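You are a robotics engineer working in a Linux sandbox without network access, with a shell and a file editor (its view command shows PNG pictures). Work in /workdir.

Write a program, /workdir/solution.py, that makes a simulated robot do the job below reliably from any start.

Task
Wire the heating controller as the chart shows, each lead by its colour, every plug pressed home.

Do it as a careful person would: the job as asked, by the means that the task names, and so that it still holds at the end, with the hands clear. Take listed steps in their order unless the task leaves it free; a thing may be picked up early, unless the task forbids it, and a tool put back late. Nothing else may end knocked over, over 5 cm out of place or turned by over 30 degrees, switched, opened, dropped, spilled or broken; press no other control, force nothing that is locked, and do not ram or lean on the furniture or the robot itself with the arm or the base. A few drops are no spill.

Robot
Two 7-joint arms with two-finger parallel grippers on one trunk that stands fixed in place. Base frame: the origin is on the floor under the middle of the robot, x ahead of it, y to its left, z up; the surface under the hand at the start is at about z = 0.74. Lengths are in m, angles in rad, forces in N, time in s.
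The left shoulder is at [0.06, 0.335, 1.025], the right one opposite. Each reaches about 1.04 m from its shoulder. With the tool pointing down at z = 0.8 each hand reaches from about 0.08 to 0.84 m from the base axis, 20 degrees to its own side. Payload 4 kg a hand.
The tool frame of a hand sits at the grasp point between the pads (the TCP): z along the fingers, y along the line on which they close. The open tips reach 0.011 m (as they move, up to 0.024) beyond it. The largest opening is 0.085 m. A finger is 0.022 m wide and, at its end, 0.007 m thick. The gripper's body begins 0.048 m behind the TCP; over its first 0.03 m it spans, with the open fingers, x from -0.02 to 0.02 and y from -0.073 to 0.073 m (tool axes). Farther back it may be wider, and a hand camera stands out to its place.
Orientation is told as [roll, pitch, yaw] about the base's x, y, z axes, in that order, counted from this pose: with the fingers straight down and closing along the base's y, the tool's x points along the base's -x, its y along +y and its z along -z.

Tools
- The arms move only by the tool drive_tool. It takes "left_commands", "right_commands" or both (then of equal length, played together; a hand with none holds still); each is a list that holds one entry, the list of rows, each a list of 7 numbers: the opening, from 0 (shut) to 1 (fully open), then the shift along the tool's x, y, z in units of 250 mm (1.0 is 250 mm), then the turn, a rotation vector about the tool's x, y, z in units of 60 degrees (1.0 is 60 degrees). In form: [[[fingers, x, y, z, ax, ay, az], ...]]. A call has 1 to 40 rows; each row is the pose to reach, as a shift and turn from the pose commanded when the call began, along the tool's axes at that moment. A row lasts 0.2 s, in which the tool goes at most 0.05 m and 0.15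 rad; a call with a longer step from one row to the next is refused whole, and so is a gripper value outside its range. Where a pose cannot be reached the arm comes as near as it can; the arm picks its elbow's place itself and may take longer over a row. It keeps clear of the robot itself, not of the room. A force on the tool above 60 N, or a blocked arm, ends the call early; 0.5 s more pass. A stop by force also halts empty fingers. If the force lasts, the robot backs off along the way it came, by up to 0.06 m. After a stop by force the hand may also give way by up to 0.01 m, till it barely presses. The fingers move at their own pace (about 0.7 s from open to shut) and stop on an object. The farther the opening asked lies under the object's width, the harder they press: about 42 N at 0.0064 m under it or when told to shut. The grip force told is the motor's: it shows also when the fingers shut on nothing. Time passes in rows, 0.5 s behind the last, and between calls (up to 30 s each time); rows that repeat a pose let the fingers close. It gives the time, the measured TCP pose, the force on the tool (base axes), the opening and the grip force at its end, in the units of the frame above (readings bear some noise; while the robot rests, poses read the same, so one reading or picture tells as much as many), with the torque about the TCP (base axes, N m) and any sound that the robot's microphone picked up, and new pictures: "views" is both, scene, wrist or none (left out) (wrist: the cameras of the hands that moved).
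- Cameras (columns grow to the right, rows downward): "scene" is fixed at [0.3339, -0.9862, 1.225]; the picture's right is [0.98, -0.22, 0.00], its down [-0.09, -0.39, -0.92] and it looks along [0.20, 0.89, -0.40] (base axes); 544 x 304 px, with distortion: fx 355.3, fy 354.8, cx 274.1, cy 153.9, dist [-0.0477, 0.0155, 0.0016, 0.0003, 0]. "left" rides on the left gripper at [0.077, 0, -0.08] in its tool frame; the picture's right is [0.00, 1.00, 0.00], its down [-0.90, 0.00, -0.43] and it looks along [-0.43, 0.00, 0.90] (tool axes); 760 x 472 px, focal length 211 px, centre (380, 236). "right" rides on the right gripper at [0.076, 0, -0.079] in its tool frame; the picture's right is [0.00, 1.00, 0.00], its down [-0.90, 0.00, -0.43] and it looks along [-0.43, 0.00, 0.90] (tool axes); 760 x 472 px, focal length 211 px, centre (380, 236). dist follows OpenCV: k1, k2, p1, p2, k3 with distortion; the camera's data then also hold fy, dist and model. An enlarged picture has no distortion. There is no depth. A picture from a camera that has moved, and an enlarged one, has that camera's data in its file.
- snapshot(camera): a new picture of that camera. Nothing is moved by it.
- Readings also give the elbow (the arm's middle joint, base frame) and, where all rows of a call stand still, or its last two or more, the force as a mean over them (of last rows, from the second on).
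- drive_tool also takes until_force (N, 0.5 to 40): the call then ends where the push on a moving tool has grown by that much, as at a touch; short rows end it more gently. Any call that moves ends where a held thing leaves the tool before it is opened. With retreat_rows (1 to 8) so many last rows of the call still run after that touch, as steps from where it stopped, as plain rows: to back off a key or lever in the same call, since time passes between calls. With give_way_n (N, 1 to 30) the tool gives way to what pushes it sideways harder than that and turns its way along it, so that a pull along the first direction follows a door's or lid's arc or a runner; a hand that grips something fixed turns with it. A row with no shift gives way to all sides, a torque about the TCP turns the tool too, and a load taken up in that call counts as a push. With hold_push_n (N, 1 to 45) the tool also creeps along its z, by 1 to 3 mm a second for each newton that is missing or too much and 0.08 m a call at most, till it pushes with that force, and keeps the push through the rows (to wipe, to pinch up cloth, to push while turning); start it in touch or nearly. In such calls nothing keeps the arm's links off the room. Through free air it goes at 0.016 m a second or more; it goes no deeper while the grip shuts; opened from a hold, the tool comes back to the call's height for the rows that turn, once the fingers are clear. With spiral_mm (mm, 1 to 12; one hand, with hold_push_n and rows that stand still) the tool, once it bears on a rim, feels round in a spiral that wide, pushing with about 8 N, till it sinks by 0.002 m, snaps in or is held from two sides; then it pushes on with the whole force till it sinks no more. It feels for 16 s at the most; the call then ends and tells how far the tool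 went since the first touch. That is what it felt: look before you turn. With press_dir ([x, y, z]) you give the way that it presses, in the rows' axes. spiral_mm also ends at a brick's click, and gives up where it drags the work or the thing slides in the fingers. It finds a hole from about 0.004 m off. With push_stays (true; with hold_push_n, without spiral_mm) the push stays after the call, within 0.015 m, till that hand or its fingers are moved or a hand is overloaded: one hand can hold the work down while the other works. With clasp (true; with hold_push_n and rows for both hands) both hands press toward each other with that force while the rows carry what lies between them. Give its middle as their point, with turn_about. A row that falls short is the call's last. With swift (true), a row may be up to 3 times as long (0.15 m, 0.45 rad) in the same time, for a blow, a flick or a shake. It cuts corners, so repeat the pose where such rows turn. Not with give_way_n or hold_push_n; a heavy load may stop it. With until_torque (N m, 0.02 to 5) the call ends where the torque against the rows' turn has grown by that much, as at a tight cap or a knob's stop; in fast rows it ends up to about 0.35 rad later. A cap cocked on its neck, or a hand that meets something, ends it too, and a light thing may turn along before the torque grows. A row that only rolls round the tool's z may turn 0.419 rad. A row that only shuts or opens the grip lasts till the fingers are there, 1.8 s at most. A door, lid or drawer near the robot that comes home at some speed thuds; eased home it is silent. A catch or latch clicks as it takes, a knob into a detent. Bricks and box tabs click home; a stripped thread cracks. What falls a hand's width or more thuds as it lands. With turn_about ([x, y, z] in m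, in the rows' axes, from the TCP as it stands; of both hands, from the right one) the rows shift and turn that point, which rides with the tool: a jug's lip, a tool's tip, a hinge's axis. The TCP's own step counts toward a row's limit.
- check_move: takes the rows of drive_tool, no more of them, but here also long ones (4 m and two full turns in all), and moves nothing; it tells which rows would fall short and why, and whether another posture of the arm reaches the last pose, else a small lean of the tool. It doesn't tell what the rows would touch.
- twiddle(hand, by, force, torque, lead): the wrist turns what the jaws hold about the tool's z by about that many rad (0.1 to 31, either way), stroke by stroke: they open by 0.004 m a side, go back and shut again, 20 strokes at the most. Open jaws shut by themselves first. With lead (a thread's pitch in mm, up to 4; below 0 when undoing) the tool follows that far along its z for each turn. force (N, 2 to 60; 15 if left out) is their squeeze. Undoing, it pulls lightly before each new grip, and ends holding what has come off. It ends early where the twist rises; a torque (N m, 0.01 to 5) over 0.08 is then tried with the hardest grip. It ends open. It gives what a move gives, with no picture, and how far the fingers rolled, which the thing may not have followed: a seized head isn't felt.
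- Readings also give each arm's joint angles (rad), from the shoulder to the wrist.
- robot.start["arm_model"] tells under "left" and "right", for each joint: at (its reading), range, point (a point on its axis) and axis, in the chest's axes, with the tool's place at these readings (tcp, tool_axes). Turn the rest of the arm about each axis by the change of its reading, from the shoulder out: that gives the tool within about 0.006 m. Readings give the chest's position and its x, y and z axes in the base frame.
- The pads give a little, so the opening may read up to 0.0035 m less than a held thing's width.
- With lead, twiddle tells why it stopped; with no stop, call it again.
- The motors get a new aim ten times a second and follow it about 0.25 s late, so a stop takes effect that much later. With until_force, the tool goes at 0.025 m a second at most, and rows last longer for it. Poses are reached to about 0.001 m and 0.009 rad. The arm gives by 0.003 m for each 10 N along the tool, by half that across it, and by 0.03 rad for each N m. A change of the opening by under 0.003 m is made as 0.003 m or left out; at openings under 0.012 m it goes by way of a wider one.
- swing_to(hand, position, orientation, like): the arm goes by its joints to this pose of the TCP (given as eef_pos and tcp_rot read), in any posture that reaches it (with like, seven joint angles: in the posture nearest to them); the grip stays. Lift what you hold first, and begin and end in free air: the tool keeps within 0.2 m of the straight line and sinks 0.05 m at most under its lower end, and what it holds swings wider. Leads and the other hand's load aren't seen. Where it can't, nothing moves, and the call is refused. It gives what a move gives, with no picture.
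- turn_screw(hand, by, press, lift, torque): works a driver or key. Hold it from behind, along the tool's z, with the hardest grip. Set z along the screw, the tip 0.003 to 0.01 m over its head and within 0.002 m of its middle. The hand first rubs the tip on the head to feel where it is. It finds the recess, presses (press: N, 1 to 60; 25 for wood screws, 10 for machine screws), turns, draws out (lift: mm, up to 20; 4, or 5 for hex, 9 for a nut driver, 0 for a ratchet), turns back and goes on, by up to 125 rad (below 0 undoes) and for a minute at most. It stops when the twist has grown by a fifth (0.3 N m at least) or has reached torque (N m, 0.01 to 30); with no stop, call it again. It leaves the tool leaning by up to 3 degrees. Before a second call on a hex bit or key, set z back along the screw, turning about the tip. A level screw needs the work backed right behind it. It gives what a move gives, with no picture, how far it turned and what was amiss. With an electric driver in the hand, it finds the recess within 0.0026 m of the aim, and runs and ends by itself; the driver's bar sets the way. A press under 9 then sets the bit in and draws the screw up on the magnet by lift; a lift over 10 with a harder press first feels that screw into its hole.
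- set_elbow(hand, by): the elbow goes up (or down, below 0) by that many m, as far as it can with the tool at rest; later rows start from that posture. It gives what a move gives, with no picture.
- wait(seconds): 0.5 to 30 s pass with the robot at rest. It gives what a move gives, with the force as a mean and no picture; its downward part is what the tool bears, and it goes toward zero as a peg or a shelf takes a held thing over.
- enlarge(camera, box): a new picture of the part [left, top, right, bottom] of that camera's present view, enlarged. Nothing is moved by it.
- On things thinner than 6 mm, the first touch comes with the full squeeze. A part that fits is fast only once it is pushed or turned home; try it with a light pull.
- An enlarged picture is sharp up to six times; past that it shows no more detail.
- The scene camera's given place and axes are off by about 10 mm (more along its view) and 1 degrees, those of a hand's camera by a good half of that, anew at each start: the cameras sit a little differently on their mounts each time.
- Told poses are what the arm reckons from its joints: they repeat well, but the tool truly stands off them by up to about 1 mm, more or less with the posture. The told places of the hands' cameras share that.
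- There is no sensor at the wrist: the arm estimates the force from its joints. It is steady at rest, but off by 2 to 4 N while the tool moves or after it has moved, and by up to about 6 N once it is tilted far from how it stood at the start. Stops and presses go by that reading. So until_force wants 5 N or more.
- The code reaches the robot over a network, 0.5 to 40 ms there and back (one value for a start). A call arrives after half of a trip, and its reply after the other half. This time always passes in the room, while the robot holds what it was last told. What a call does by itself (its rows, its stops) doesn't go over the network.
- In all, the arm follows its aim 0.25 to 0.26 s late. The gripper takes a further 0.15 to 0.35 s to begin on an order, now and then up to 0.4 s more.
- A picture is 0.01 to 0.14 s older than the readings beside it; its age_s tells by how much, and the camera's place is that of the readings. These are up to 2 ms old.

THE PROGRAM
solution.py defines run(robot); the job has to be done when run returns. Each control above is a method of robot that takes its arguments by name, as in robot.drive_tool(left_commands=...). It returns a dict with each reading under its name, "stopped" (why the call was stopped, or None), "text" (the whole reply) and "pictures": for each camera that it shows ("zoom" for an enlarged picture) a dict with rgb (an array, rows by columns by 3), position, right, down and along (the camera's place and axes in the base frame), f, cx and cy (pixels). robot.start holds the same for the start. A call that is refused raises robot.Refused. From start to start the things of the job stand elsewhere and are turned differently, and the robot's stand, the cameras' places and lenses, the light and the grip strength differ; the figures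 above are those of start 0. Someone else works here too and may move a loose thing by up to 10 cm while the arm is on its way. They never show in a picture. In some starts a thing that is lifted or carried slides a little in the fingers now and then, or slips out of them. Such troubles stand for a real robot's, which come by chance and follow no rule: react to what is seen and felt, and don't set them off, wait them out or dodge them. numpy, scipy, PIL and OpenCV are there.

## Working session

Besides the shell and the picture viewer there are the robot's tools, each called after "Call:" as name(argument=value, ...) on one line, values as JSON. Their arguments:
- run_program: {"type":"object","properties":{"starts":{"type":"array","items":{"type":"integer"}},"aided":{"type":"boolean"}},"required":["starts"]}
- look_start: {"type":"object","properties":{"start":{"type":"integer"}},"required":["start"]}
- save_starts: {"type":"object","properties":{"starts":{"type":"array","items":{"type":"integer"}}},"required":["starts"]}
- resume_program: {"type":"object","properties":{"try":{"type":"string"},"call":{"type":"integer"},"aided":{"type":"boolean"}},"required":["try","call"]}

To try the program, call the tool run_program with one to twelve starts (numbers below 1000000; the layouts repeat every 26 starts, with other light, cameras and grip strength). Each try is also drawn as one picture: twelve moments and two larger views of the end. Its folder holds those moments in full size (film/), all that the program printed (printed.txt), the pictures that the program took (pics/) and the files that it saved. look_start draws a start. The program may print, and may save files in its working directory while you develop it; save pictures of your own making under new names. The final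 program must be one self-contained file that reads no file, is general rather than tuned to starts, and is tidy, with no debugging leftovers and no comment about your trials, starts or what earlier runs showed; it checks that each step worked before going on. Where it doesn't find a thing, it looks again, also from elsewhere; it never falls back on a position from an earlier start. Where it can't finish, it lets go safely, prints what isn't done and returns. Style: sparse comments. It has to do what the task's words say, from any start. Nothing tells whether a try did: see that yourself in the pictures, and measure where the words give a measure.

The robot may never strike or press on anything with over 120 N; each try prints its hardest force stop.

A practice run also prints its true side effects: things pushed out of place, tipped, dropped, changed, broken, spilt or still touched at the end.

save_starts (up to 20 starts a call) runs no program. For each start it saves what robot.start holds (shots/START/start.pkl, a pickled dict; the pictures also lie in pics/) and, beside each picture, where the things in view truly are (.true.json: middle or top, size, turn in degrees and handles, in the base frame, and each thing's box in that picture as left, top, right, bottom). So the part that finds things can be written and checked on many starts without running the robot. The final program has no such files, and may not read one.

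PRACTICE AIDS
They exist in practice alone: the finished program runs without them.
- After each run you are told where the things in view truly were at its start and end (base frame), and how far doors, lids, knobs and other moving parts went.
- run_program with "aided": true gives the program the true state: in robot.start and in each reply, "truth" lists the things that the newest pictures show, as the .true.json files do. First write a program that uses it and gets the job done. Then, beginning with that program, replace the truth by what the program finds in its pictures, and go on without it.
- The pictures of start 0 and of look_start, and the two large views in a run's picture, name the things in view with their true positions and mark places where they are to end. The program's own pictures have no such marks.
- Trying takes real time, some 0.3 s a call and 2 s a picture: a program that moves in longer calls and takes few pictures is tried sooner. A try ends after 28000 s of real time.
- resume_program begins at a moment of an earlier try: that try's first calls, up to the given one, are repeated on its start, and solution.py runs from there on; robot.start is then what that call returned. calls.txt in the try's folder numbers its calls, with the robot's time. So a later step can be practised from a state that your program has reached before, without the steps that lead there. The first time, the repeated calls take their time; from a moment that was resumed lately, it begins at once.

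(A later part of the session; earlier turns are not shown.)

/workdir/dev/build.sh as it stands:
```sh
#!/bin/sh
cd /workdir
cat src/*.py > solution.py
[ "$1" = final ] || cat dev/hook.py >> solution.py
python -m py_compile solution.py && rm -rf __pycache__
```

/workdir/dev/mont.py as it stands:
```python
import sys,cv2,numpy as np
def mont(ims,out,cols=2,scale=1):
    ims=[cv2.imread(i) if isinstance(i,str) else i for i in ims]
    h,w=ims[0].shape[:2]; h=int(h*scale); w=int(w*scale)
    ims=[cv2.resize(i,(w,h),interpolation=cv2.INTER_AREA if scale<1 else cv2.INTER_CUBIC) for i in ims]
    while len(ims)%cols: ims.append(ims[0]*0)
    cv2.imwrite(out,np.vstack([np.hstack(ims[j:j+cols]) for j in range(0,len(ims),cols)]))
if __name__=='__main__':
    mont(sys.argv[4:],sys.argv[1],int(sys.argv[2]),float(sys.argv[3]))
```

```bash
cd /workdir && cat src/60_job.py dev/hook.py dev/lib.py
```

```text
def pinch_at(place, yaw, tilt, clearance):
    """The hand's pose with its fingertips that far over the table, either side of a place."""
    tool = tool_at([*place[:2], TABLE_Z + clearance + FINGER_HALF * np.sin(tilt)], yaw, tilt)
    return tool.shifted(-FINGER_REACH * tool.R[:, 2])


def level_hold(tilt, clearance):
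    """The pose in the hand of a plug that lay flat."""
    return pinch_at([0, 0], 0, tilt, clearance).inverse() @ Pose(LYING_Z * UP, np.eye(3))


def any_within(points, xs, ys):
    inside = (points[:, 0] > xs[0]) & (points[:, 0] < xs[1]) & (np.abs(points[:, 1]) >= ys[0]) & (np.abs(points[:, 1]) < ys[1])
    return inside.sum() > 15


def other_than(hand):
    return "right" if hand == "left" else "left"


class Job:
    NARROW = 0.021
    TILTS = rad([15, 25, 30])
    CARRY_Z = TABLE_Z + 0.07
    STAND_OFF = 0.022
    # The rim of the fingers, their links, the gripper's body and its camera, in the tool frame.
    HAND = np.array([[x, y * side, z] for side in (-1, 1) for x, y, z in (
        (-0.011, 0.019, 0.0245), (0.011, 0.019, 0.0245), (-0.014, 0.05, -0.015), (0.014, 0.05, -0.015),
        (-0.02, 0.07, -0.05), (0.02, 0.07, -0.05), (-0.045, 0.04, -0.1), (0.105, 0.045, -0.07))])

    def __init__(self, rig):
        self.rig = rig
        self.row = None
        self.seated = set()
        self.failures = collections.Counter()

    def home(self, socket, out=0.0):
        """A plug's pose in that socket, or so far out of it."""
        return self.row @ Pose(np.array([-HALF_LENGTH - out, SOCKETS[socket], 0.0]), np.eye(3))

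    def clear_of_row(self, tool):
        x, _, z = self.row.local(tool.point(self.HAND)).T
        return bool(np.all(x < np.where(z < 0.09, 0.001, 0.06)))

    def parked(self, hand):
        return tool_at([0.42, 0.52 * HANDS[hand], 1.0])

    def can_go(self, hand, *path):
        rig, other = self.rig, other_than(hand)
        return all(map(self.clear_of_row, path)) and rig.reaches({hand: [rig.aim[hand], *path], other: [self.parked(other)]})

    def approach(self, hand, pose):
        """Takes one hand over its work and the other out of the way."""
        rig, other = self.rig, other_than(hand)
        rig.opening[hand] = self.NARROW
        above = pose.shifted(max(0.0, 0.93 - pose.p[2]) * UP)
        stop = rig.drive({hand: [rig.aim[hand]] * 2 + [above, pose], other: [self.parked(other)]}, dwell=2)
        if stop or np.linalg.norm(rig.pose(hand).p - pose.p) > 0.004:
            raise Trouble("the hand did not get to its place")

    def lower(self, hand, pose):
        """Comes straight down to a pose, ready to stop at a touch. Returns by how much it stayed above."""
        rig = self.rig
        rig.move(hand, pose.shifted(0.05 * UP), step=0.02, dwell=1)
        rig.move(hand, pose, step=0.005, until_force=8, touching=True)
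        return rig.pose(hand).p[2] - pose.p[2]

    def let_go(self):
        rig = self.rig
        for hand in HANDS:
            if rig.pose(hand).p[2] < 0.89:
                if rig.opening[hand] < self.NARROW:
                    rig.grip(hand, self.NARROW)
                rig.move(hand, rig.aim[hand].shifted(0.045 * UP), step=0.015)
                rig.move(hand, rig.aim[hand].shifted([-0.02, 0, max(0.01, 0.92 - rig.aim[hand].p[2])]))

    # Looking

    def overview(self):
        """Looks over the table, from other places too while a plug is missing."""
        rig = self.rig
        rig.opening = dict.fromkeys(HANDS, FULL_OPENING)
        stations = [(-0.125, 0.24, 0.245), (-0.17, 0.14, 0.22), (-0.06, 0.33, 0.22), (-0.04, 0.12, 0.2), (-0.21, 0.33, 0.25)]
        maps, found = [], {colour: [] for colour in CHART}
        for x, y, z in stations:
            rig.drive({hand: [self.row @ tool_at([x, y * sign, z])] for hand, sign in HANDS.items()}, dwell=2)
            for hand in HANDS:
                maps.append(TableMap(rig.look(hand, 1.75, place=(0.5, 0)), self.row, 0.001))
                for socket in self.seated:
                    maps[-1].leave_out(Plug(COLOUR_AT[socket], self.home(socket)))
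                for colour, ends in CHART.items():
                    if not self.seated.issuperset(ends):
                        found[colour] = distinct(found[colour] + maps[-1].plugs(colour))[:len(set(ends) - self.seated)]
            if sum(plug.quality > 0.35 for plugs in found.values() for plug in plugs) + len(self.seated) == len(SOCKETS):
                break
        plugs = {}
        for colour, ends in CHART.items():
            pairings = (dict(zip(sockets, found[colour])) for sockets in itertools.permutations(sorted(set(ends) - self.seated)))
            plugs.update(min(pairings, key=lambda pairs: sum(
                (self.row.local(plug.pose.p)[1] - SOCKETS[socket]) ** 2 for socket, plug in pairs.items())))
        points = {colour: np.vstack([table.places[table.masks[colour] & (self.row.local(table.places)[..., 1] * sign > -0.01)]
                                     for table, sign in zip(maps, HANDS.values())]) for colour in CHART}
        return Scene(maps, plugs, points, maps[0].crossings() | maps[1].crossings())

    def inspect(self):
        """Looks at each plug in its socket. Returns those that may not be home, with how far they seem out."""
        rig = self.rig
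        rig.opening = dict.fromkeys(HANDS, FULL_OPENING)
        guesses = np.array([[x, y, 0, 0, 0] for x in np.arange(-9, 1.6, 0.5) for y in (-0.7, 0, 0.7)])
        doubtful = {}
        for side, inner in ((0.34, False), (0.125, True)):
            rig.drive({hand: [self.row @ tool_at([-0.01, side * sign, 0.146])] for hand, sign in HANDS.items()}, dwell=2)
            for socket in sorted(self.seated):
                if (abs(SOCKETS[socket]) < 0.24) == inner:
                    NOTE.update(socket=socket)
                    view = rig.look("left" if SOCKETS[socket] > 0 else "right", 6, self.home(socket, 0.006).p)
                    fit = EdgeFit(view, COLOUR_AT[socket], self.home(socket), HALF_LENGTH)
                    _, offsets, score = fit.best(guesses, np.array([3.0, 0.5, 0.15, 1.5, 0.7]))
                    print("%s %.1f/%.2f" % (socket[:1] + socket[-2:], offsets[0], score), end=" ")
                    if score < 0.3 or offsets[0] < -1.0:
                        doubtful[socket] = np.clip(-0.001 * offsets[0], 0, 0.009) * (score >= 0.3)
        print()
        return doubtful

    # Picking

    def choose_grasp(self, plug, socket):
        middle = (plug.pose.p[1] + self.home(socket).p[1]) / 2
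        for tilt in self.TILTS:
            for hand in sorted(HANDS, key=lambda hand: -HANDS[hand] * middle):
                grasp = pinch_at(plug.pose.p, plug.pose.yaw, tilt, 0.001)
                pressed = self.home(socket) @ level_hold(tilt, 0.001).inverse()
                if self.can_go(hand, grasp.shifted(0.1 * UP), grasp, grasp.shifted(0.06 * UP), pressed.shifted(0.04 * UP), pressed):
                    return hand, tilt
        raise Blocked("no hand can take the plug where it lies")

    def close_look(self, hand, tilt, plug):
        """Hovers over the plug till it is seen where it was expected."""
        for _ in range(3):
            hover = pinch_at(plug.pose.p, plug.pose.yaw, tilt, 0.1)
            if not self.clear_of_row(hover.shifted(-0.1 * UP)):
                break
            self.approach(hand, hover) if _ == 0 else self.rig.move(hand, hover, step=0.02, dwell=2)
            table = TableMap(self.rig.look(hand, 4.5, plug.pose.p), self.row, 0.0004)
            for socket in self.seated:
                table.leave_out(Plug(COLOUR_AT[socket], self.home(socket)))
            seen = min(table.plugs(plug.colour), key=lambda seen: np.linalg.norm(seen.pose.p - plug.pose.p), default=None)
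            if seen is None or np.linalg.norm(seen.pose.p - plug.pose.p) > 0.04 or np.cos(seen.pose.yaw - plug.pose.yaw) < 0.7:
                break
            if np.linalg.norm(seen.pose.p - plug.pose.p) < 0.008 and abs(wrap(seen.pose.yaw - plug.pose.yaw)) < rad(10):
                return seen, table
            plug = seen
        raise Trouble("the plug is not where it was seen")

    def hemmed_in(self, plug, table, scene):
        """Whether the fingers would land on a plug, or on a cord that lies on this one or hangs beside it."""
        strangers = table.strangers(plug)
        if any_within(strangers, (-0.015, 0.018), (0, 0.0068)) and any_within(strangers, (-0.011, 0.015), (0, 0.006)):
            return "a cord lies over the plug"
        for socket in self.seated:
            cord = table.places[table.masks[COLOUR_AT[socket]] & ~table.covered_by(plug.pose, 0.004)]
            raised = cord[gaps(cord, [self.home(socket).p]) < RAISED_REACH - 0.02]
            if any_within(plug.pose.local(raised), (-0.012, 0.024), (0, 0.022)):
                return "a cord hangs over the plug"
        for other in scene.plugs.values():
            body = plug.pose.local(other.pose.point(np.mgrid[-22:15:2, -7:8:2, :1].reshape(3, -1).T * 0.001))
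            if np.linalg.norm(other.pose.p - plug.pose.p) > 0.013 and any_within(body, (-0.013, 0.013), (0, 0.019)):
                return "another plug lies against it"
        return None

    def pick(self, hand, tilt, plug, table):
        """Takes the plug by its sides and lifts it. Returns its pose in the hand."""
        rig = self.rig
        strangers = table.strangers(plug)
        clearance = 0.0048 if any_within(strangers, (-0.017, 0.017), (0.006, 0.024)) else 0.0015
        NOTE.update(clearance=clearance)
        grasp = pinch_at(plug.pose.p, plug.pose.yaw, tilt, clearance)
        short = self.lower(hand, grasp)
        if short + clearance > 0.0085:
            raise Blocked("the fingers met something beside the plug")
        rig.grip(hand, 0)
        held = level_hold(tilt, clearance + rig.pose(hand).p[2] - grasp.p[2])
        NOTE.update(held=(held.p, held.R))
        if not self.holds_plug(hand):
            raise (Blocked if rig.width(hand) > 2 * HALF_WIDTH else Trouble)("the fingers did not shut on the plug alone %.1f" % (1000 * rig.width(hand)))
        if any_within(strangers, (0.013, 0.028), (0, 0.004)):
            rig.move(hand, rig.aim[hand].shifted(-0.025 * plug.pose.R[:, 0] + 0.002 * UP), step=0.01)
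        self.carry(hand, rig.aim[hand].shifted((self.CARRY_Z - LYING_Z) * UP))
        return held

    def holds_plug(self, hand):
        return 0.0132 < self.rig.width(hand) < 0.0165

    def carry(self, hand, *path, step=0.02):
        stop = self.rig.move(hand, *path, step=step, dwell=1)
        if self.rig.width(hand) < 0.012:
            raise Trouble("the plug slipped out of the fingers")
        if stop:
            raise Trouble("the carry was stopped: " + stop)

    def pull_free(self, socket, scene):
        """Draws a plug that cannot be taken out into the open by its cord."""
        rig, plug = self.rig, scene.plugs[socket]
        table = min(scene.maps, key=lambda table: gaps([plug.pose.p], [table.view.camera.p])[0])
        cord = table.cord_from(plug)
        own = scene.points[plug.colour]
        own = own[gaps(own, np.vstack([cord, plug.pose.point(np.outer([-0.012, 0, 0.012], [1, 0, 0]))])) > 0.016]
        others = np.vstack([own] + [points for colour, points in scene.points.items() if colour != plug.colour])
        anchors = [self.home(end).point([BOOT_END, 0, 0]) for end in self.seated & set(CHART[plug.colour])]
        options = []
        for index in range(3, len(cord) - 2):
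            back = cord[index + 1] - cord[index - 1]
            yaw = np.arctan2(-back[1], -back[0])
            room = gaps(cord[index - 2:index + 3], others).min()
            for bend, length in itertools.product(rad(np.arange(-120, 121, 20)), (0.04, 0.06, 0.08, 0.1, 0.12)):
                shift = -length * facing(yaw + bend)[:, 0]
                x, y, _ = self.row.local(plug.pose.p + shift)
                end = self.row.local(cord[index] + shift)
                taut = any(np.linalg.norm(cord[index] + shift - anchor) > CORD_LENGTH - 0.005 * index - 0.04 for anchor in anchors)
                if -0.26 < x < -0.08 and abs(y) < 0.48 and -0.31 < end[0] < -0.06 and not taut:
                    free = gaps(plug.pose.point(np.outer([-0.015, 0, 0.015], [1, 0, 0])) + shift, others).min()
                    worth = (2 * min(room, 0.022) + min(free, 0.035) - 0.0007 * index - 0.05 * length
                             - (0.004 + 0.0008 * index) * bend ** 2)
                    options.append((worth, index, yaw, shift))
        options.sort(key=lambda option: -option[0])
        for _, index, yaw, shift in options[3 * (self.failures[socket] - 1):][:40:4] or options[:1]:
            hand = "left" if cord[index][1] + shift[1] / 2 > 0 else "right"
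            grasp = pinch_at(cord[index], yaw if np.cos(yaw) > -0.2 else yaw + np.pi, 0, 0.0005)
            if self.can_go(hand, grasp.shifted(0.1 * UP), grasp, grasp.shifted(shift)):
                break
        else:
            raise Trouble("the cord cannot be taken either")
        print("   tug", index, shift, end=" ")
        self.approach(hand, grasp.shifted(0.1 * UP))
        NOTE.update(tug=(cord, index, shift)); rig.look(hand, 3, cord[index])
        if self.lower(hand, grasp) > 0.003:
            raise Trouble("the fingers met something beside the cord")
        rig.grip(hand, 0)
        print("w %.1f" % (1000 * rig.width(hand)))
        if not 0.001 < rig.width(hand) < 0.0075:
            raise Trouble("the fingers did not shut on the cord alone")
        rig.move(hand, grasp.shifted(0.005 * UP), grasp.shifted(shift + 0.005 * UP), step=0.005, until_force=7)

    # Plugging in

    def check_hold(self, hand, colour, held):
        """The plug's pose in the hand as the camera sees it; small differences from the felt one are noise."""
        expected = self.rig.pose(hand) @ held
        seen, offsets, score = held_plug(self.rig.look(hand, 6, expected.p), colour, expected)
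        print("[%.1f %.1f %.0f %.2f]" % (offsets[0], offsets[2], offsets[4], score), end=" ")
        tip = expected.local(seen.point([PIN_TIP, 0, 0])) - [PIN_TIP, 0, 0]
        if score < 0.3 or (abs(tip[0]) < 0.002 and abs(tip[2]) < 0.0015 and abs(offsets[4]) < 2.5):
            return held
        return held @ Pose(offsets[:3] * [0.001, 0, 0.001], facing(0, rad(offsets[4])))

    def press(self, hand, socket, held, aside=(0.0, 0.0)):
        """Pushes the plug at its socket, with a wiggle if it binds. Returns whether it went home."""
        rig = self.rig
        heard = len(rig.sounds)
        mouth = Pose(np.array([HALF_LENGTH, 0, 0]), np.eye(3))

        def push(beyond, pitch=0.0):
            aim = self.home(socket) @ mouth @ Pose(np.array([beyond, *aside]), facing(0, rad(pitch))) @ mouth.inverse()
            stop = rig.move(hand, aim @ held.inverse(), step=0.003, dwell=1, touching=True)
            out = -self.home(socket).local((rig.pose(hand) @ held).p)[0]
            print("%.1f/%.0fN" % (1000 * out, -rig.force(hand)[0]), end=" ")
            return np.inf if stop or rig.width(hand) < 0.012 else out

        def snapped():
            return "snap" in rig.sounds[heard:]

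        out = push(0.0)
        if out < 0.0078 or snapped():
            out = push(0.011)
            for pitch in (5, -5):
                if 0.0015 < out < 0.0078 and not snapped():
                    out = push(0.011, pitch)
        rig.relax(hand)
        print("snap" if snapped() else "-", end=" ")
        return out < (0.004 if snapped() else 0.0015)

    def insert(self, hand, socket, held):
        rig = self.rig
        before = self.home(socket, self.STAND_OFF) @ held.inverse()
        above = before.shifted((self.CARRY_Z - self.row.p[2]) * UP)
        self.carry(hand, above.shifted(-0.03 * self.row.R[:, 0]), above, step=0.025)
        self.carry(hand, before, step=0.012)
        for aside in np.array([(0, 0), (0, 0), (0, -2.5), (0, 2.5), (2.5, 0), (-2.5, 0)]) * 0.001:
            held = self.check_hold(hand, COLOUR_AT[socket], held)
            pressed = self.home(socket) @ held.inverse()
            if not self.clear_of_row(pressed) or not rig.reaches({hand: [pressed]}):
                raise Trouble("the plug sits too askew in the fingers")
            before = self.home(socket, self.STAND_OFF) @ held.inverse()
            self.carry(hand, before.shifted(self.row.R @ [0.008, *aside]), step=0.008)
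            if self.press(hand, socket, held, aside):
                return
            self.carry(hand, rig.pose(hand).shifted(-0.016 * self.row.R[:, 0]), before, step=0.005)
        raise Trouble("the plug does not go into its socket")

    def put_back(self, hand, plug, held):
        rig = self.rig
        down = plug.pose.shifted(0.003 * UP) @ held.inverse()
        up = rig.aim[hand].shifted([-0.03, 0, max(0.0, self.CARRY_Z - (rig.aim[hand] @ held).p[2])])
        rig.move(hand, up, down.shifted((self.CARRY_Z - LYING_Z) * UP), step=0.02)
        self.lower(hand, down)

    def wire(self, socket, scene):
        if self.failures[socket] % 3 == 2:
            raise Blocked("it did not work from there")
        hand, tilt = self.choose_grasp(scene.plugs[socket], socket)
        print(hand[0], round(np.degrees(tilt)), end=" ")
        plug, table = self.close_look(hand, tilt, scene.plugs[socket])
        hindrance = self.hemmed_in(plug, table, scene)
        if hindrance and self.failures[socket] < 4:
            raise Blocked(hindrance)
        held = self.pick(hand, tilt, plug, table)
        try:
            self.insert(hand, socket, held)
        except Trouble:
            if self.rig.width(hand) > 0.012:
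                self.put_back(hand, plug, held)
            raise
        self.seated.add(socket)

    def press_again(self, socket, out):
        """Feels for the plug in a socket and presses it home; an empty socket is to be wired anew."""
        rig = self.rig
        held = level_hold(self.TILTS[0], 0.003)
        grasp = self.home(socket, out) @ held.inverse()
        hand = "left" if grasp.p[1] > 0 else "right"
        self.approach(hand, grasp.shifted(0.1 * UP))
        if self.lower(hand, grasp) > 0.005:
            raise Trouble("the fingers met something beside the socket")
        rig.grip(hand, 0)
        if rig.width(hand) < 0.012:
            self.seated.remove(socket)
        elif not self.press(hand, socket, held):
            raise Trouble("the plug does not go home")

    def attempt(self, socket, step, *arguments):
        """Runs a step and leaves the hands open and raised. Returns the trouble it met, or None."""
        try:
            step(socket, *arguments)
        except Trouble as trouble:
            print(f"{COLOUR_AT[socket]} plug, {socket}: {trouble}")
            return trouble
        finally:
            self.let_go()
        return None

    def wire_loose(self):
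        while len(self.seated) < len(SOCKETS) and self.failures.total() < 30:
            NOTE.clear(); NOTE.update(seated=set(self.seated))
            scene = self.overview()
            if not scene.plugs:
                return
            planner = Planner(scene, {socket: self.home(socket) for socket in SOCKETS}, self.failures)
            socket = planner.next_socket()
            loose = frozenset(scene.plugs)
            print("\n%.0f %s (%.1f/%.1f)" % (self.rig.reading["time"], socket[:7], planner.cost(socket, loose), planner.rest(loose)), end=" ")
            NOTE.update(socket=socket, colour=COLOUR_AT[socket])
            self.rig.sounds = ""
            trouble = self.attempt(socket, self.wire, scene)
            if trouble:
                self.failures[socket] += 1
            if isinstance(trouble, Blocked):
                self.attempt(socket, self.pull_free, scene)
            if set(self.rig.sounds.split()) - {"snap"}:
                print("heard", self.rig.sounds.split(), end=" ")
            if "pop" in self.rig.sounds and len(self.seated) < len(SOCKETS):
                self.secure()

    def secure(self):
        """Presses home whatever has worked loose. Returns the sockets that were in doubt."""
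        doubtful = self.inspect()
        for socket, out in doubtful.items():
            print("again", socket, end=" ")
            self.attempt(socket, self.press_again, out)
        return doubtful

    def run(self):
        rig = self.rig
        rig.drive({hand: [tool_at([0.42, 0.3 * sign, 1.0])] for hand, sign in HANDS.items()}, dwell=1)
        for hand in HANDS:
            rig.flip_wrist(hand)
        self.row = Survey(rig).run()
        for _ in range(3):
            self.wire_loose()
            print()
            if not self.secure() and len(self.seated) == len(SOCKETS):
                break
        NOTE.clear(); NOTE.update(seated=set(self.seated))
        self.overview()
        print("missing", set(SOCKETS) - self.seated)


def run(robot):
    Job(Rig(robot)).run()


# ---- development only ----
import pickle, time, sys
np.set_printoptions(precision=4,suppress=True,linewidth=200)
LOG=[]
NOTE={}
ROW=[None]
_look=Rig.look
def _look2(self,hand,zoom,point=None,place=(0.5,0.5),corrected=True):
    v=_look(self,hand,zoom,point,place,corrected)
    if corrected:
        LOG.append(dict(by=sys._getframe(1).f_code.co_name,hand=hand,view=(cv2.imencode('.png',v.rgb)[1],v.camera.p,v.camera.R,v.f,v.middle),mount=self.mount[hand].copy(),tool=(self.pose(hand).p,self.pose(hand).R),width=self.width(hand),time=self.reading['time'],truth=self.robot.truth,point=point,note=dict(NOTE)))
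    return v
Rig.look=_look2
_srun=Survey.run
def _srun2(self):
    ROW[0]=_srun(self); return ROW[0]
Survey.run=_srun2
class _Robot:
    def __init__(self,robot): self.r=robot; self.truth=robot.start.get('truth')
    def __getattr__(self,n): return getattr(self.r,n)
    def enlarge(self,**kw):
        r=self.r.enlarge(**kw); self.truth=r.get('truth'); return r
_run=run
def run(robot):
    try: _run(_Robot(robot))
    finally: pickle.dump(dict(log=LOG,row=ROW[0] and (ROW[0].p,ROW[0].R)),open('log.pkl','wb'))
import sys,glob,pickle,json,cv2,numpy as np
sys.path.insert(0,'/workdir/dev')
from mont import mont
np.set_printoptions(precision=4,suppress=True,linewidth=200)
def load_src(g):
    for f in sorted(glob.glob('/workdir/src/*.py')):
        exec(compile(open(f).read(),f,'exec'),g)
load_src(globals())
def unpack(e):
    if 'view' in e:
        png,p,R,f,m=e['view']; return View(cv2.imdecode(png,cv2.IMREAD_COLOR),Pose(p,R),f,m)
    p=dict(e['pic']); p['rgb']=cv2.imdecode(p['rgb'],cv2.IMREAD_COLOR)
    return View.of(p,e['mount'])
def bgr(v): return np.ascontiguousarray(v.rgb[...,::-1])
def getlog(run): return pickle.load(open(f'/workdir/runs/{run}/log.pkl','rb'))
```

View /workdir/start0/pics/000_scene.png

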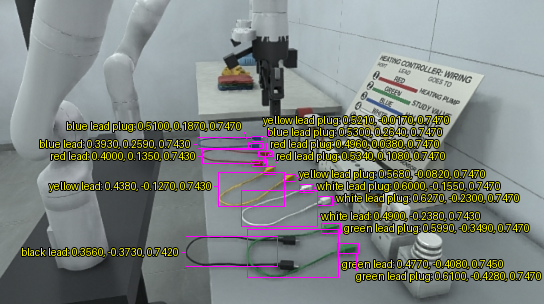

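```bash
cd /workdir && dev/build.sh && wc solution.py && grep -rh -i -m3 "snap" runs/011_start0/printed.txt | head -5; ls runs/011_start0; grep -n "heard\|sound" dev/base0.py tmp/*.py | head
```

```text
 1215  6573 59452 solution.py
yellow tank sensor left t14 c1 stop None low 0.3 w 15.2 | [-6.8 -0.5  0.2] F [-7. -4.  2.]   | [-0.1 -0.9  0.5] F [-18.  -0.   6.]  snap
yellow port 5 right t14 c4 stop None low 0.3 w 15.2 | [-7.4  0.2  0.1] F [-7. -3.  2.]   | [-0.4 -0.1  0.3] F [-22.  -3.   5.]  snap
blue hall valve left t14 c1 stop None low -0.4 w 14.7 | [-7.  -0.7 -0.2] F [-6.  0.  4.]   | [-0.3 -0.6  0.2] F [-18.   4.   7.]  snap
calls.txt
film
film.png
log.pkl
pics
printed.txt
solution.py
dev/base0.py:46:        if say: print('  to',np.round(p,4),'err',np.round((b.pose(h)[0]-p)*1000,1),'rot',d[h+'_tcp_rot'],'F',d[h+'_wrist_force'],'w',d[h+'_width'],d.get('heard'),d['stopped'])
```

Call:
run_program(starts=[0,1,2,3], aided=true)

```text
start 0: the program ran to its end; ended at 621 s after 469 calls; force stops 0; side effects: none; picture: runs/013_start0/film.png
truly, at the start (base frame, m): red lead middle [0.4, 0.135, 0.743]; red lead plug middle [0.534, 0.108, 0.747], turned -119.0 degrees; red lead plug middle [0.496, 0.038, 0.747], turned -119.0 degrees; blue lead middle [0.393, 0.259, 0.743]; blue lead plug middle [0.53, 0.264, 0.747], turned -105.0 degrees; blue lead plug middle [0.51, 0.187, 0.747], turned -105.0 degrees; yellow lead middle [0.438, -0.127, 0.743]; yellow lead plug middle [0.521, -0.017, 0.747], turned -54.0 degrees; yellow lead plug middle [0.568, -0.082, 0.747], turned -54.0 degrees; green lead middle [0.477, -0.408, 0.745]; green lead plug middle [0.599, -0.349, 0.747], turned -82.0 degrees; green lead plug middle [0.61, -0.428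, 0.747], turned -82.0 degrees; white lead middle [0.49, -0.238, 0.743]; white lead plug middle [0.6, -0.155, 0.747], turned -70.0 degrees; white lead plug middle [0.627, -0.23, 0.747], turned -70.0 degrees; black lead middle [0.356, -0.373, 0.742]
truly, at the end (base frame, m): red lead middle [0.556, 0.088, 0.757]; red lead plug middle [0.661, 0.245, 0.774], turned -90.0 degrees; red lead plug middle [0.661, -0.065, 0.774], turned -90.0 degrees; blue lead middle [0.547, 0.005, 0.756]; blue lead plug middle [0.661, 0.14, 0.774], turned -90.0 degrees; blue lead plug middle [0.661, -0.133, 0.774], turned -90.0 degrees; yellow lead middle [0.541, -0.08, 0.756]; yellow lead plug middle [0.661, 0.035, 0.774], turned -90.0 degrees; yellow lead plug middle [0.661, -0.201, 0.774], turned -92.0 degrees; green lead middle [0.545, -0.239, 0.759]; green lead plug middle [0.661, -0.099, 0.774], turned -90.0 degrees; green lead plug middle [0.661, -0.335, 0.774], turned -90.0 degrees; white lead middle [0.549, -0.293, 0.759]; white lead plug middle [0.661, -0.167, 0.774], turned -90.0 degrees; white lead plug middle [0.661, -0.44, 0.774], turned -90.0 degrees; black lead middle [0.382, -0.339, 0.743]
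r sensor: the cord cannot be taken either

494 port 6 (3.5/2.0) r 15 black plug, port 6: the plug is not where it was seen

504 outdoor (0.2/2.1) black plug, outdoor sensor: it did not work from there
black plug, outdoor sensor: the cord cannot be taken either

507 port 6 (3.6/2.0) black plug, port 6: it did not work from there
black plug, port 6: the cord cannot be taken either

509 outdoor (0.2/1.9) black plug, outdoor sensor: no hand can take the plug where it lies
black plug, outdoor sensor: the cord cannot be taken either

511 port 6 (3.5/2.0) r 15 black plug, port 6: the plug is not where it was seen

521 outdoor (0.2/2.0) black plug, outdoor sensor: no hand can take the plug where it lies
black plug, outdoor sensor: the cord cannot be taken either

524 port 6 (3.5/2.0) r 15 black plug, port 6: the fingers met something beside the plug
black plug, port 6: the cord cannot be taken either

539 outdoor (0.2/2.0) black plug, outdoor sensor: it did not work from there
black plug, outdoor sensor: the cord cannot be taken either

542 port 6 (3.5/1.9) black plug, port 6: it did not work from there
black plug, port 6: the cord cannot be taken either

544 outdoor (0.2/2.0) black plug, outdoor sensor: no hand can take the plug where it lies
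black plug, outdoor sensor: the cord cannot be taken either

547 port 6 (3.6/2.0) r 15 black plug, port 6: the plug is not where it was seen

558 outdoor (0.2/2.0) r 15 black plug, outdoor sensor: the plug is not where it was seen

568 port 6 (3.6/2.0) r 15 black plug, port 6: the plug is not where it was seen

579 outdoor (0.2/2.1) black plug, outdoor sensor: it did not work from there
black plug, outdoor sensor: the cord cannot be taken either

581 port 6 (3.6/2.1) black plug, port 6: it did not work from there
black plug, port 6: the cord cannot be taken either

584 port 6 (0.6/2.4) black plug, port 6: no hand can take the plug where it lies
black plug, port 6: the cord cannot be taken either

587 outdoor (0.2/2.1) r 15 black plug, outdoor sensor: the plug is not where it was seen

hve 0.0/0.52 hmp -0.0/0.47 rat 0.6/0.61 p 1 -0.1/0.47 p 2 -0.1/0.50 p 3 -0.1/0.55 p 4 0.6/0.65 p 5 0.4/0.51 sve 0.6/0.51 tor -0.2/0.48 

hve -0.1/0.51 hmp 0.0/0.46 rat 0.4/0.61 p 1 -0.3/0.47 p 2 -0.3/0.52 p 3 -0.3/0.55 p 4 0.5/0.65 p 5 0.4/0.51 sve 0.6/0.50 tor -0.3/0.47 

hve -0.1/0.51 hmp -0.0/0.47 rat 0.5/0.62 p 1 -0.2/0.45 p 2 -0.1/0.51 p 3 -0.3/0.54 p 4 0.7/0.65 p 5 0.5/0.51 sve 0.6/0.50 tor -0.4/0.47 
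missing {'outdoor sensor', 'port 6'}

start 1: the program ran to its end; ended at 390 s after 293 calls; force stops 0; side effects: none; picture: runs/013_start1/film.png
truly, at the start (base frame, m): red lead middle [0.444, 0.168, 0.743]; red lead plug middle [0.576, 0.203, 0.747], turned -91.0 degrees; red lead plug middle [0.575, 0.123, 0.747], turned -93.0 degrees; blue lead middle [0.326, 0.249, 0.739]; blue lead plug middle [0.459, 0.279, 0.747], turned -94.0 degrees; blue lead plug middle [0.453, 0.199, 0.748], turned -94.0 degrees; yellow lead middle [0.469, 0.041, 0.743]; yellow lead plug middle [0.599, -0.002, 0.747], turned -126.0 degrees; yellow lead plug middle [0.552, -0.067, 0.747], turned -126.0 degrees; green lead middle [0.401, -0.323, 0.743]; green lead plug middle [0.532, -0.285, 0.747], turned -91.0 degrees; green lead plug middle [0.531, -0.365, 0.747], turned -91.0 degrees; white lead middle [0.439, -0.202, 0.743]; white lead plug middle [0.557, -0.133, 0.747], turned -76.0 degrees; white lead plug middle [0.576, -0.21, 0.747], turned -76.0 degrees; black lead middle [0.444, -0.386, 0.744]
truly, at the end (base frame, m): red lead middle [0.555, 0.139, 0.757]; red lead plug middle [0.661, 0.294, 0.774], turned -88.0 degrees; red lead plug middle [0.661, -0.015, 0.774], turned -90.0 degrees; blue lead middle [0.547, 0.056, 0.756]; blue lead plug middle [0.661, 0.19, 0.774], turned -90.0 degrees; blue lead plug middle [0.661, -0.083, 0.774], turned -90.0 degrees; yellow lead middle [0.541, -0.033, 0.754]; yellow lead plug middle [0.661, 0.085, 0.774], turned -90.0 degrees; yellow lead plug middle [0.661, -0.151, 0.774], turned -90.0 degrees; green lead middle [0.541, -0.169, 0.755]; green lead plug middle [0.661, -0.049, 0.774], turned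 -90.0 degrees; green lead plug middle [0.661, -0.285, 0.774], turned -90.0 degrees; white lead middle [0.547, -0.254, 0.755]; white lead plug middle [0.661, -0.117, 0.774], turned -90.0 degrees; white lead plug middle [0.66, -0.39, 0.774], turned -90.0 degrees; black lead middle [0.555, -0.34, 0.757]

41 study v (0.4/4.4) r 15 [0.3 0.0 -0 0.57] 5.3/11N 0.4/24N snap 
70 outdoor (0.3/3.7) black plug, outdoor sensor: no hand can take the plug where it lies
black plug, outdoor sensor: the cord cannot be taken either

73 heating (0.3/3.6) l 15 [0.9 0.3 -1 0.56] 5.1/8N 0.1/19N snap 
100 port 4 (0.1/3.4) r 15 [0.4 0.3 1 0.58] 5.2/11N 0.2/24N snap 
130 tank se (0.1/3.4) l 15 [-0.3 0.0 0 0.49] 4.4/10N -0.5/20N snap 
158 outdoor (0.4/3.1) r 15 [0.2 0.0 -0 0.69] 5.4/12N 0.7/23N snap 
187 room th (0.0/1.2) r 15 [0.4 0.1 0 0.55] 5.1/13N 0.5/23N snap 
216 port 5 (0.0/1.1) l 15 [-0.4 0.2 0 0.51] 6.1/10N -0.7/19N snap 
245 port 2 (0.2/2.1) r 15 [0.1 0.1 0 0.57] 4.8/11N -0.6/23N snap 
274 port 6 (2.9/3.6) r 15 [2.2 0.1 -0 0.71] 4.6/11N -0.6/24N snap 
302 port 1 (0.4/0.7) l 15 [-0.2 -0.1 -1 0.56] 4.6/7N -0.9/15N snap 
329 hall va (1.2/2.0) l 15 [0.3 0.3 0 0.57] 5.1/8N -0.1/19N snap 
356 port 3 (0.2/0.2) l 15 [1.1 0.6 -0 0.54] 5.7/9N 0.5/19N snap 
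hve 0.4/0.47 hmp 0.3/0.51 oor 0.1/0.70 rat -0.1/0.59 p 1 0.3/0.45 p 2 0.3/0.46 p 3 -0.1/0.47 p 4 0.4/0.67 p 5 0.3/0.51 p 6 0.5/0.66 sve 0.3/0.51 tor 0.3/0.45 
missing set()

start 2: the program ran to its end; ended at 446 s after 320 calls; force stops 0; side effects: none; picture: runs/013_start2/film.png
truly, at the start (base frame, m): red lead middle [0.473, 0.248, 0.743]; red lead plug middle [0.609, 0.267, 0.747], turned -99.0 degrees; red lead plug middle [0.596, 0.188, 0.747], turned -99.0 degrees; blue lead middle [0.402, 0.459, 0.743]; blue lead plug middle [0.529, 0.409, 0.747], turned -128.0 degrees; blue lead plug middle [0.48, 0.346, 0.747], turned -128.0 degrees; yellow lead middle [0.474, 0.059, 0.743]; yellow lead plug middle [0.603, 0.104, 0.747], turned -88.0 degrees; yellow lead plug middle [0.606, 0.024, 0.747], turned -88.0 degrees; green lead middle [0.471, -0.184, 0.743]; green lead plug middle [0.608, -0.178, 0.747], turned -105.0 degrees; green lead plug middle [0.588, -0.256, 0.747], turned -105.0 degrees; white lead middle [0.4, -0.056, 0.743]; white lead plug middle [0.533, -0.02, 0.747], turned -92.0 degrees; white lead plug middle [0.53, -0.1, 0.747], turned -92.0 degrees; black lead middle [0.495, -0.421, 0.743]
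truly, at the end (base frame, m): red lead middle [0.556, 0.24, 0.755]; red lead plug middle [0.661, 0.395, 0.774], turned -90.0 degrees; red lead plug middle [0.661, 0.085, 0.774], turned -90.0 degrees; blue lead middle [0.547, 0.154, 0.758]; blue lead plug middle [0.661, 0.29, 0.774], turned -90.0 degrees; blue lead plug middle [0.661, 0.017, 0.775], turned -90.0 degrees; yellow lead middle [0.541, 0.065, 0.755]; yellow lead plug middle [0.661, 0.185, 0.774], turned -90.0 degrees; yellow lead plug middle [0.661, -0.051, 0.774], turned -90.0 degrees; green lead middle [0.541, -0.072, 0.756]; green lead plug middle [0.66, 0.051, 0.774], turned -90.0 degrees; green lead plug middle [0.661, -0.185, 0.774], turned -90.0 degrees; white lead middle [0.548, -0.15, 0.755]; white lead plug middle [0.66, -0.017, 0.774], turned -90.0 degrees; white lead plug middle [0.661, -0.29, 0.774], turned -90.0 degrees; black lead middle [0.555, -0.239, 0.757]

38 port 5 (0.1/5.2) r 15 [0.5 0.6 0 0.52] 5.3/9N 0.3/19N snap 
68 port 4 (0.5/5.3) r 15 [-0.1 1.4 1 0.56] 5.4/8N 0.2/20N snap 
96 port 1 (0.1/4.9) l 15 [0.4 0.3 0 0.57] 4.8/10N -0.4/20N snap 
124 tank se (2.3/4.2) l 15 yellow plug, tank sensor: a cord hangs over the plug
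   tug 19 [-0.054  -0.0591 -0.    ] w 3.2

153 heating (0.0/2.3) l 15 [0.3 0.4 1 0.58] 4.8/10N -0.3/22N snap 
181 hall va (0.2/1.9) l 15 [-0.6 0.1 0 0.55] 3.9/9N -1.7/20N snap 
211 port 2 (0.3/1.7) r 15 [0.1 0.2 -0 0.54] 4.3/8N -1.1/16N snap 
241 study v (0.0/1.6) r 15 [-0.2 0.2 0 0.57] 3.9/6N -1.8/15N snap 
270 tank se (0.4/1.2) l 15 [0.5 0.5 -0 0.50] 4.9/10N -0.1/22N snap 
300 room th (0.2/0.8) r 15 [-0.3 0.4 1 0.45] 4.3/8N -1.2/18N snap 
328 port 6 (0.6/0.6) r 15 [1.0 0.5 0 0.68] 5.5/7N 0.1/18N snap 
356 port 3 (0.1/0.1) l 15 [0.2 0.0 0 0.55] 4.5/10N -0.8/20N snap 
388 outdoor (0.0/0.0) black plug, outdoor sensor: no hand can take the plug where it lies
   tug 5 [-0.0475  0.0644 -0.    ] w 2.9

410 outdoor (0.0/0.0) r 15 [0.0 -0.0 0 0.70] 4.2/6N -1.7/17N snap 
hve 0.6/0.48 hmp 0.5/0.51 oor 0.9/0.71 rat 0.6/0.58 p 1 0.4/0.47 p 2 0.3/0.48 p 3 0.2/0.48 p 4 -0.0/0.61 p 5 0.1/0.50 p 6 0.2/0.72 sve 0.3/0.48 tor 0.3/0.47 
missing set()

start 3: the program ran to its end; ended at 402 s after 289 calls; force stops 0; side effects: none; picture: runs/013_start3/film.png
truly, at the start (base frame, m): red lead middle [0.398, -0.022, 0.742]; red lead plug middle [0.517, 0.049, 0.747], turned -77.0 degrees; red lead plug middle [0.534, -0.029, 0.748], turned -78.0 degrees; blue lead middle [0.386, 0.169, 0.741]; blue lead plug middle [0.518, 0.203, 0.747], turned -93.0 degrees; blue lead plug middle [0.515, 0.123, 0.747], turned -93.0 degrees; yellow lead middle [0.452, -0.074, 0.744]; yellow lead plug middle [0.59, -0.085, 0.747], turned -112.0 degrees; yellow lead plug middle [0.557, -0.161, 0.747], turned -111.0 degrees; green lead middle [0.508, -0.335, 0.743]; green lead plug middle [0.618, -0.253, 0.747], turned -70.0 degrees; green lead plug middle [0.645, -0.328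, 0.747], turned -70.0 degrees; white lead middle [0.522, -0.148, 0.743]; white lead plug middle [0.657, -0.129, 0.747], turned -99.0 degrees; white lead plug middle [0.645, -0.208, 0.747], turned -99.0 degrees; black lead middle [0.54, -0.53, 0.743]
truly, at the end (base frame, m): red lead middle [0.623, 0.144, 0.758]; red lead plug middle [0.711, 0.295, 0.774], turned -90.0 degrees; red lead plug middle [0.711, -0.015, 0.774], turned -90.0 degrees; blue lead middle [0.598, 0.06, 0.757]; blue lead plug middle [0.711, 0.19, 0.774], turned -90.0 degrees; blue lead plug middle [0.711, -0.083, 0.774], turned -90.0 degrees; yellow lead middle [0.602, -0.004, 0.755]; yellow lead plug middle [0.711, 0.085, 0.774], turned -90.0 degrees; yellow lead plug middle [0.711, -0.151, 0.774], turned -90.0 degrees; green lead middle [0.596, -0.187, 0.755]; green lead plug middle [0.711, -0.049, 0.774], turned -90.0 degrees; green lead plug middle [0.711, -0.285, 0.774], turned -90.0 degrees; white lead middle [0.6, -0.238, 0.756]; white lead plug middle [0.711, -0.117, 0.774], turned -90.0 degrees; white lead plug middle [0.711, -0.39, 0.774], turned -90.0 degrees; black lead middle [0.605, -0.34, 0.757]

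37 port 1 (0.7/4.0) r 15 [0.5 -0.1 -0 0.54] 5.2/10N 0.2/22N snap 
67 hall va (0.4/3.6) l 15 [-0.0 -0.2 -0 0.53] 5.1/10N 0.2/24N snap 
96 heating (0.2/2.8) l 15 [0.0 -0.2 -0 0.56] 4.7/11N -0.4/23N snap 
126 tank se (0.5/2.5) l 15 [0.1 0.0 -0 0.49] 5.2/10N 0.1/23N snap 
157 study v (0.1/1.8) r 15 [0.2 -0.2 0 0.56] 4.9/10N -0.2/22N snap 
186 port 4 (0.2/1.7) r 15 [-0.8 0.8 0 0.55] 4.6/10N -0.5/22N snap 
215 port 5 (0.2/0.9) r 15 [-1.2 -0.3 -1 0.50] 3.6/9N -2.0/20N snap 
248 outdoor (0.0/0.6) r 15 [0.2 -0.4 -1 0.68] 5.0/10N 0.3/24N snap 
277 room th (0.0/0.6) r 15 [-1.7 0.5 0 0.54] 4.1/10N -0.9/22N snap 
307 port 2 (0.0/0.3) r 15 [-0.2 -0.5 -0 0.54] 4.4/10N -0.9/21N snap 
336 port 6 (0.3/0.3) r 15 [1.2 -0.3 -0 0.66] 5.5/9N 0.7/23N snap 
365 port 3 (0.0/0.0) l 15 [0.7 0.1 -0 0.51] 5.4/10N 0.1/25N snap 
hve 0.3/0.47 hmp 0.2/0.52 oor 0.8/0.71 rat 0.5/0.57 p 1 0.0/0.51 p 2 -0.1/0.52 p 3 0.0/0.53 p 4 0.4/0.60 p 5 0.5/0.48 p 6 0.6/0.72 sve 0.6/0.49 tor -0.0/0.47 
missing set()
```

```bash
cd /workdir && head -c 2600 runs/013_start0/printed.txt; cat dev/ov.py; cat tmp/pl.py; cat dev/mont.py
```

```text
41 port 2 (0.7/5.3) r 15 [-0.9 -0.2 4 0.56] 5.6/10N 0.8/21N snap 
72 outdoor (0.3/4.9) r 15 black plug, outdoor sensor: the plug is not where it was seen

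83 hall va (0.1/4.9) l 15 [0.7 -0.1 -1 0.57] 6.0/10N 0.6/21N snap 
111 study v (0.2/5.3) r 15 [0.3 -0.0 -0 0.59] 4.1/11N -0.7/22N snap 
141 room th (0.2/3.7) r 15 [-2.4 1.7 1 0.58] 5.9/14N 1.4/25N snap 
170 tank se (0.1/5.0) l 15 [-0.0 0.1 -0 0.50] 5.2/8N -0.0/18N snap 
198 port 6 (0.7/6.2) black plug, port 6: no hand can take the plug where it lies
black plug, port 6: the cord cannot be taken either

202 heating (1.0/5.8) l 15 red plug, heating pump: the fingers met something beside the plug
   tug 3 [-0.0791  0.0118 -0.    ] red plug, heating pump: the fingers met something beside the cord

231 heating (1.1/6.0) l 15 red plug, heating pump: another plug lies against it
   tug 4 [-0.0394 -0.0067 -0.    ] red plug, heating pump: the fingers met something beside the cord

255 port 4 (0.8/5.0) r 15 [-2.3 1.9 -0 0.57] 6.0/14N 1.4/25N snap 
284 port 5 (1.7/5.3) r 15 [-0.5 -0.1 -0 0.52] 4.8/10N -0.4/21N snap 
312 port 1 (1.1/4.5) r 15 red plug, port 1: a cord lies over the plug
   tug 5 [-0.0575  0.0556 -0.    ] w 2.8

343 outdoor (0.2/3.3) r 15 black plug, outdoor sensor: the plug is not where it was seen

354 port 1 (0.2/3.2) r 15 [0.3 0.0 -0 0.56] 5.1/9N -0.1/21N snap 
384 outdoor (0.2/3.5) black plug, outdoor sensor: it did not work from there
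black plug, outdoor sensor: the cord cannot be taken either

387 heating (0.9/3.4) red plug, heating pump: it did not work from there
   tug 4 [-0.051  -0.0317 -0.    ] w 2.8

408 port 3 (0.0/2.5) r 15 [0.1 0.0 1 0.55] 5.1/10N 0.2/21N snap 
439 port 6 (3.5/2.9) r 15 black plug, port 6: the plug is not where it was seen

449 port 6 (0.6/3.2) black plug, port 6: it did not work from there
black plug, port 6: the cord cannot be taken either

451 outdoor (0.2/2.9) black plug, outdoor sensor: no hand can take the plug where it lies
black plug, outdoor sensor: the cord cannot be taken either

454 heating (0.9/2.9) l 15 [2.6 -0.1 -1 0.52] 4.8/8N -0.7/19N snap 
482 port 6 (0.6/2.3) l 25 black plug, port 6: the plug is not where it was seen

492 outdoor (0.2/2.0) black plug, outdoor sensor: no hand can take the plug where it lies
black plug, outdoor sensor: the cord cannot be taken either

494 port 6 (3.5/2.0) r 15 black plug, port 6: the plug is not where it was seen

504 outdoor (0.2/2.1) black plug, outdoor sensor: it did not work from there
black plug, outdoor sensor: the cord cannot be taken either

507 port 6 (3.6/2.0) black plug, port 6: it did not work from there
import sys; sys.path.insert(0,'/workdir/dev')
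from lib import *
def topdown(entries,row,scale=0.0016):
    xs=np.arange(0.03,-0.37,-scale); ys=np.arange(0.56,-0.56,-scale)
    P=row.point(np.dstack([*np.meshgrid(xs,ys,indexing='ij'),np.full((len(xs),len(ys)),0.745-row.p[2])]))
    out=np.zeros(P.shape[:2]+(3,),np.uint8); best=np.full(P.shape[:2],9.0)
    for e in entries:
        v=unpack(e); d=np.abs(P[...,1]-v.camera.p[1]); ok=v.shows(P)&(d<best)
        im=sample(bgr(v),v.project(P)).astype(np.float32); im*=130/np.median(im[v.shows(P)],0)
        out[ok]=im.clip(0,255)[ok]; best[ok]=d[ok]
    return out
def sheets(run):
    L=getlog(run); row=Pose(*L['row']); ov=[e for e in L['log'] if e['by'] in('overview','<listcomp>')]
    ims=[]; group=[]
    for e in ov+[None]:
        if group and (e is None or e['time']>group[-1]['time']+1.5):
            im=topdown(group,row); cv2.putText(im,'%d t=%.0f'%(len(ims),group[0]['time']),(5,240),0,0.6,(255,255,255),2); ims.append(im); group=[]
        group.append(e)
    return ims
if __name__=='__main__':
    ims=sheets(sys.argv[1])
    if len(sys.argv)>2: ims=eval('ims['+sys.argv[2]+']')
    mont(ims,'/workdir/tmp/a.png',3 if len(ims)>4 else 2,0.9 if len(ims)>4 else 1)
import sys,time; sys.path.insert(0,'dev')
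from lib import *
import lib; lib.NOTE={}
class FakeRig:
    def __init__(s,es): s.es={e['hand']:e for e in es}; s.n=0
    def drive(s,*a,**k): s.n+=1
    def look(s,h,*a,**k): return unpack(s.es[h])
def scene_of(es,row):
    j=Job(FakeRig(es)); j.row=row; j.seated=set(es[0].get('note',{}).get('seated',()))
    return j,j.overview()
if __name__=='__main__':
  for r in [f'010_start{s}' for s in range(6)]+['011_start6']:
    L=getlog(r); row=Pose(*L['row']); es=[e for e in L['log'] if e['by']=='overview'][:2]
    t0=time.time(); j,sc=scene_of(es,row); t1=time.time()
    P=Planner(sc,{s:j.home(s) for s in SOCKETS},j.failures); loose=frozenset(sc.plugs); out=[]
    while loose:
        s=min(loose,key=lambda s:P.cost(s,loose)+1.01*P.rest(loose-{s})); out.append('%s%s %.1f'%(COLOUR_AT[s][:3],'P' if 'port' in s else 'D',P.cost(s,loose))); loose-={s}
    print(r,j.rig.n,'%.1f %.1f'%(t1-t0,time.time()-t1),sc.crossings,'minq %.2f'%min(p.quality for p in sc.plugs.values()),'\n   ',', '.join(out))
import sys,cv2,numpy as np
def mont(ims,out,cols=2,scale=1):
    ims=[cv2.imread(i) if isinstance(i,str) else i for i in ims]
    h,w=ims[0].shape[:2]; h=int(h*scale); w=int(w*scale)
    ims=[cv2.resize(i,(w,h),interpolation=cv2.INTER_AREA if scale<1 else cv2.INTER_CUBIC) for i in ims]
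    while len(ims)%cols: ims.append(ims[0]*0)
    cv2.imwrite(out,np.vstack([np.hstack(ims[j:j+cols]) for j in range(0,len(ims),cols)]))
if __name__=='__main__':
    mont(sys.argv[4:],sys.argv[1],int(sys.argv[2]),float(sys.argv[3]))
```

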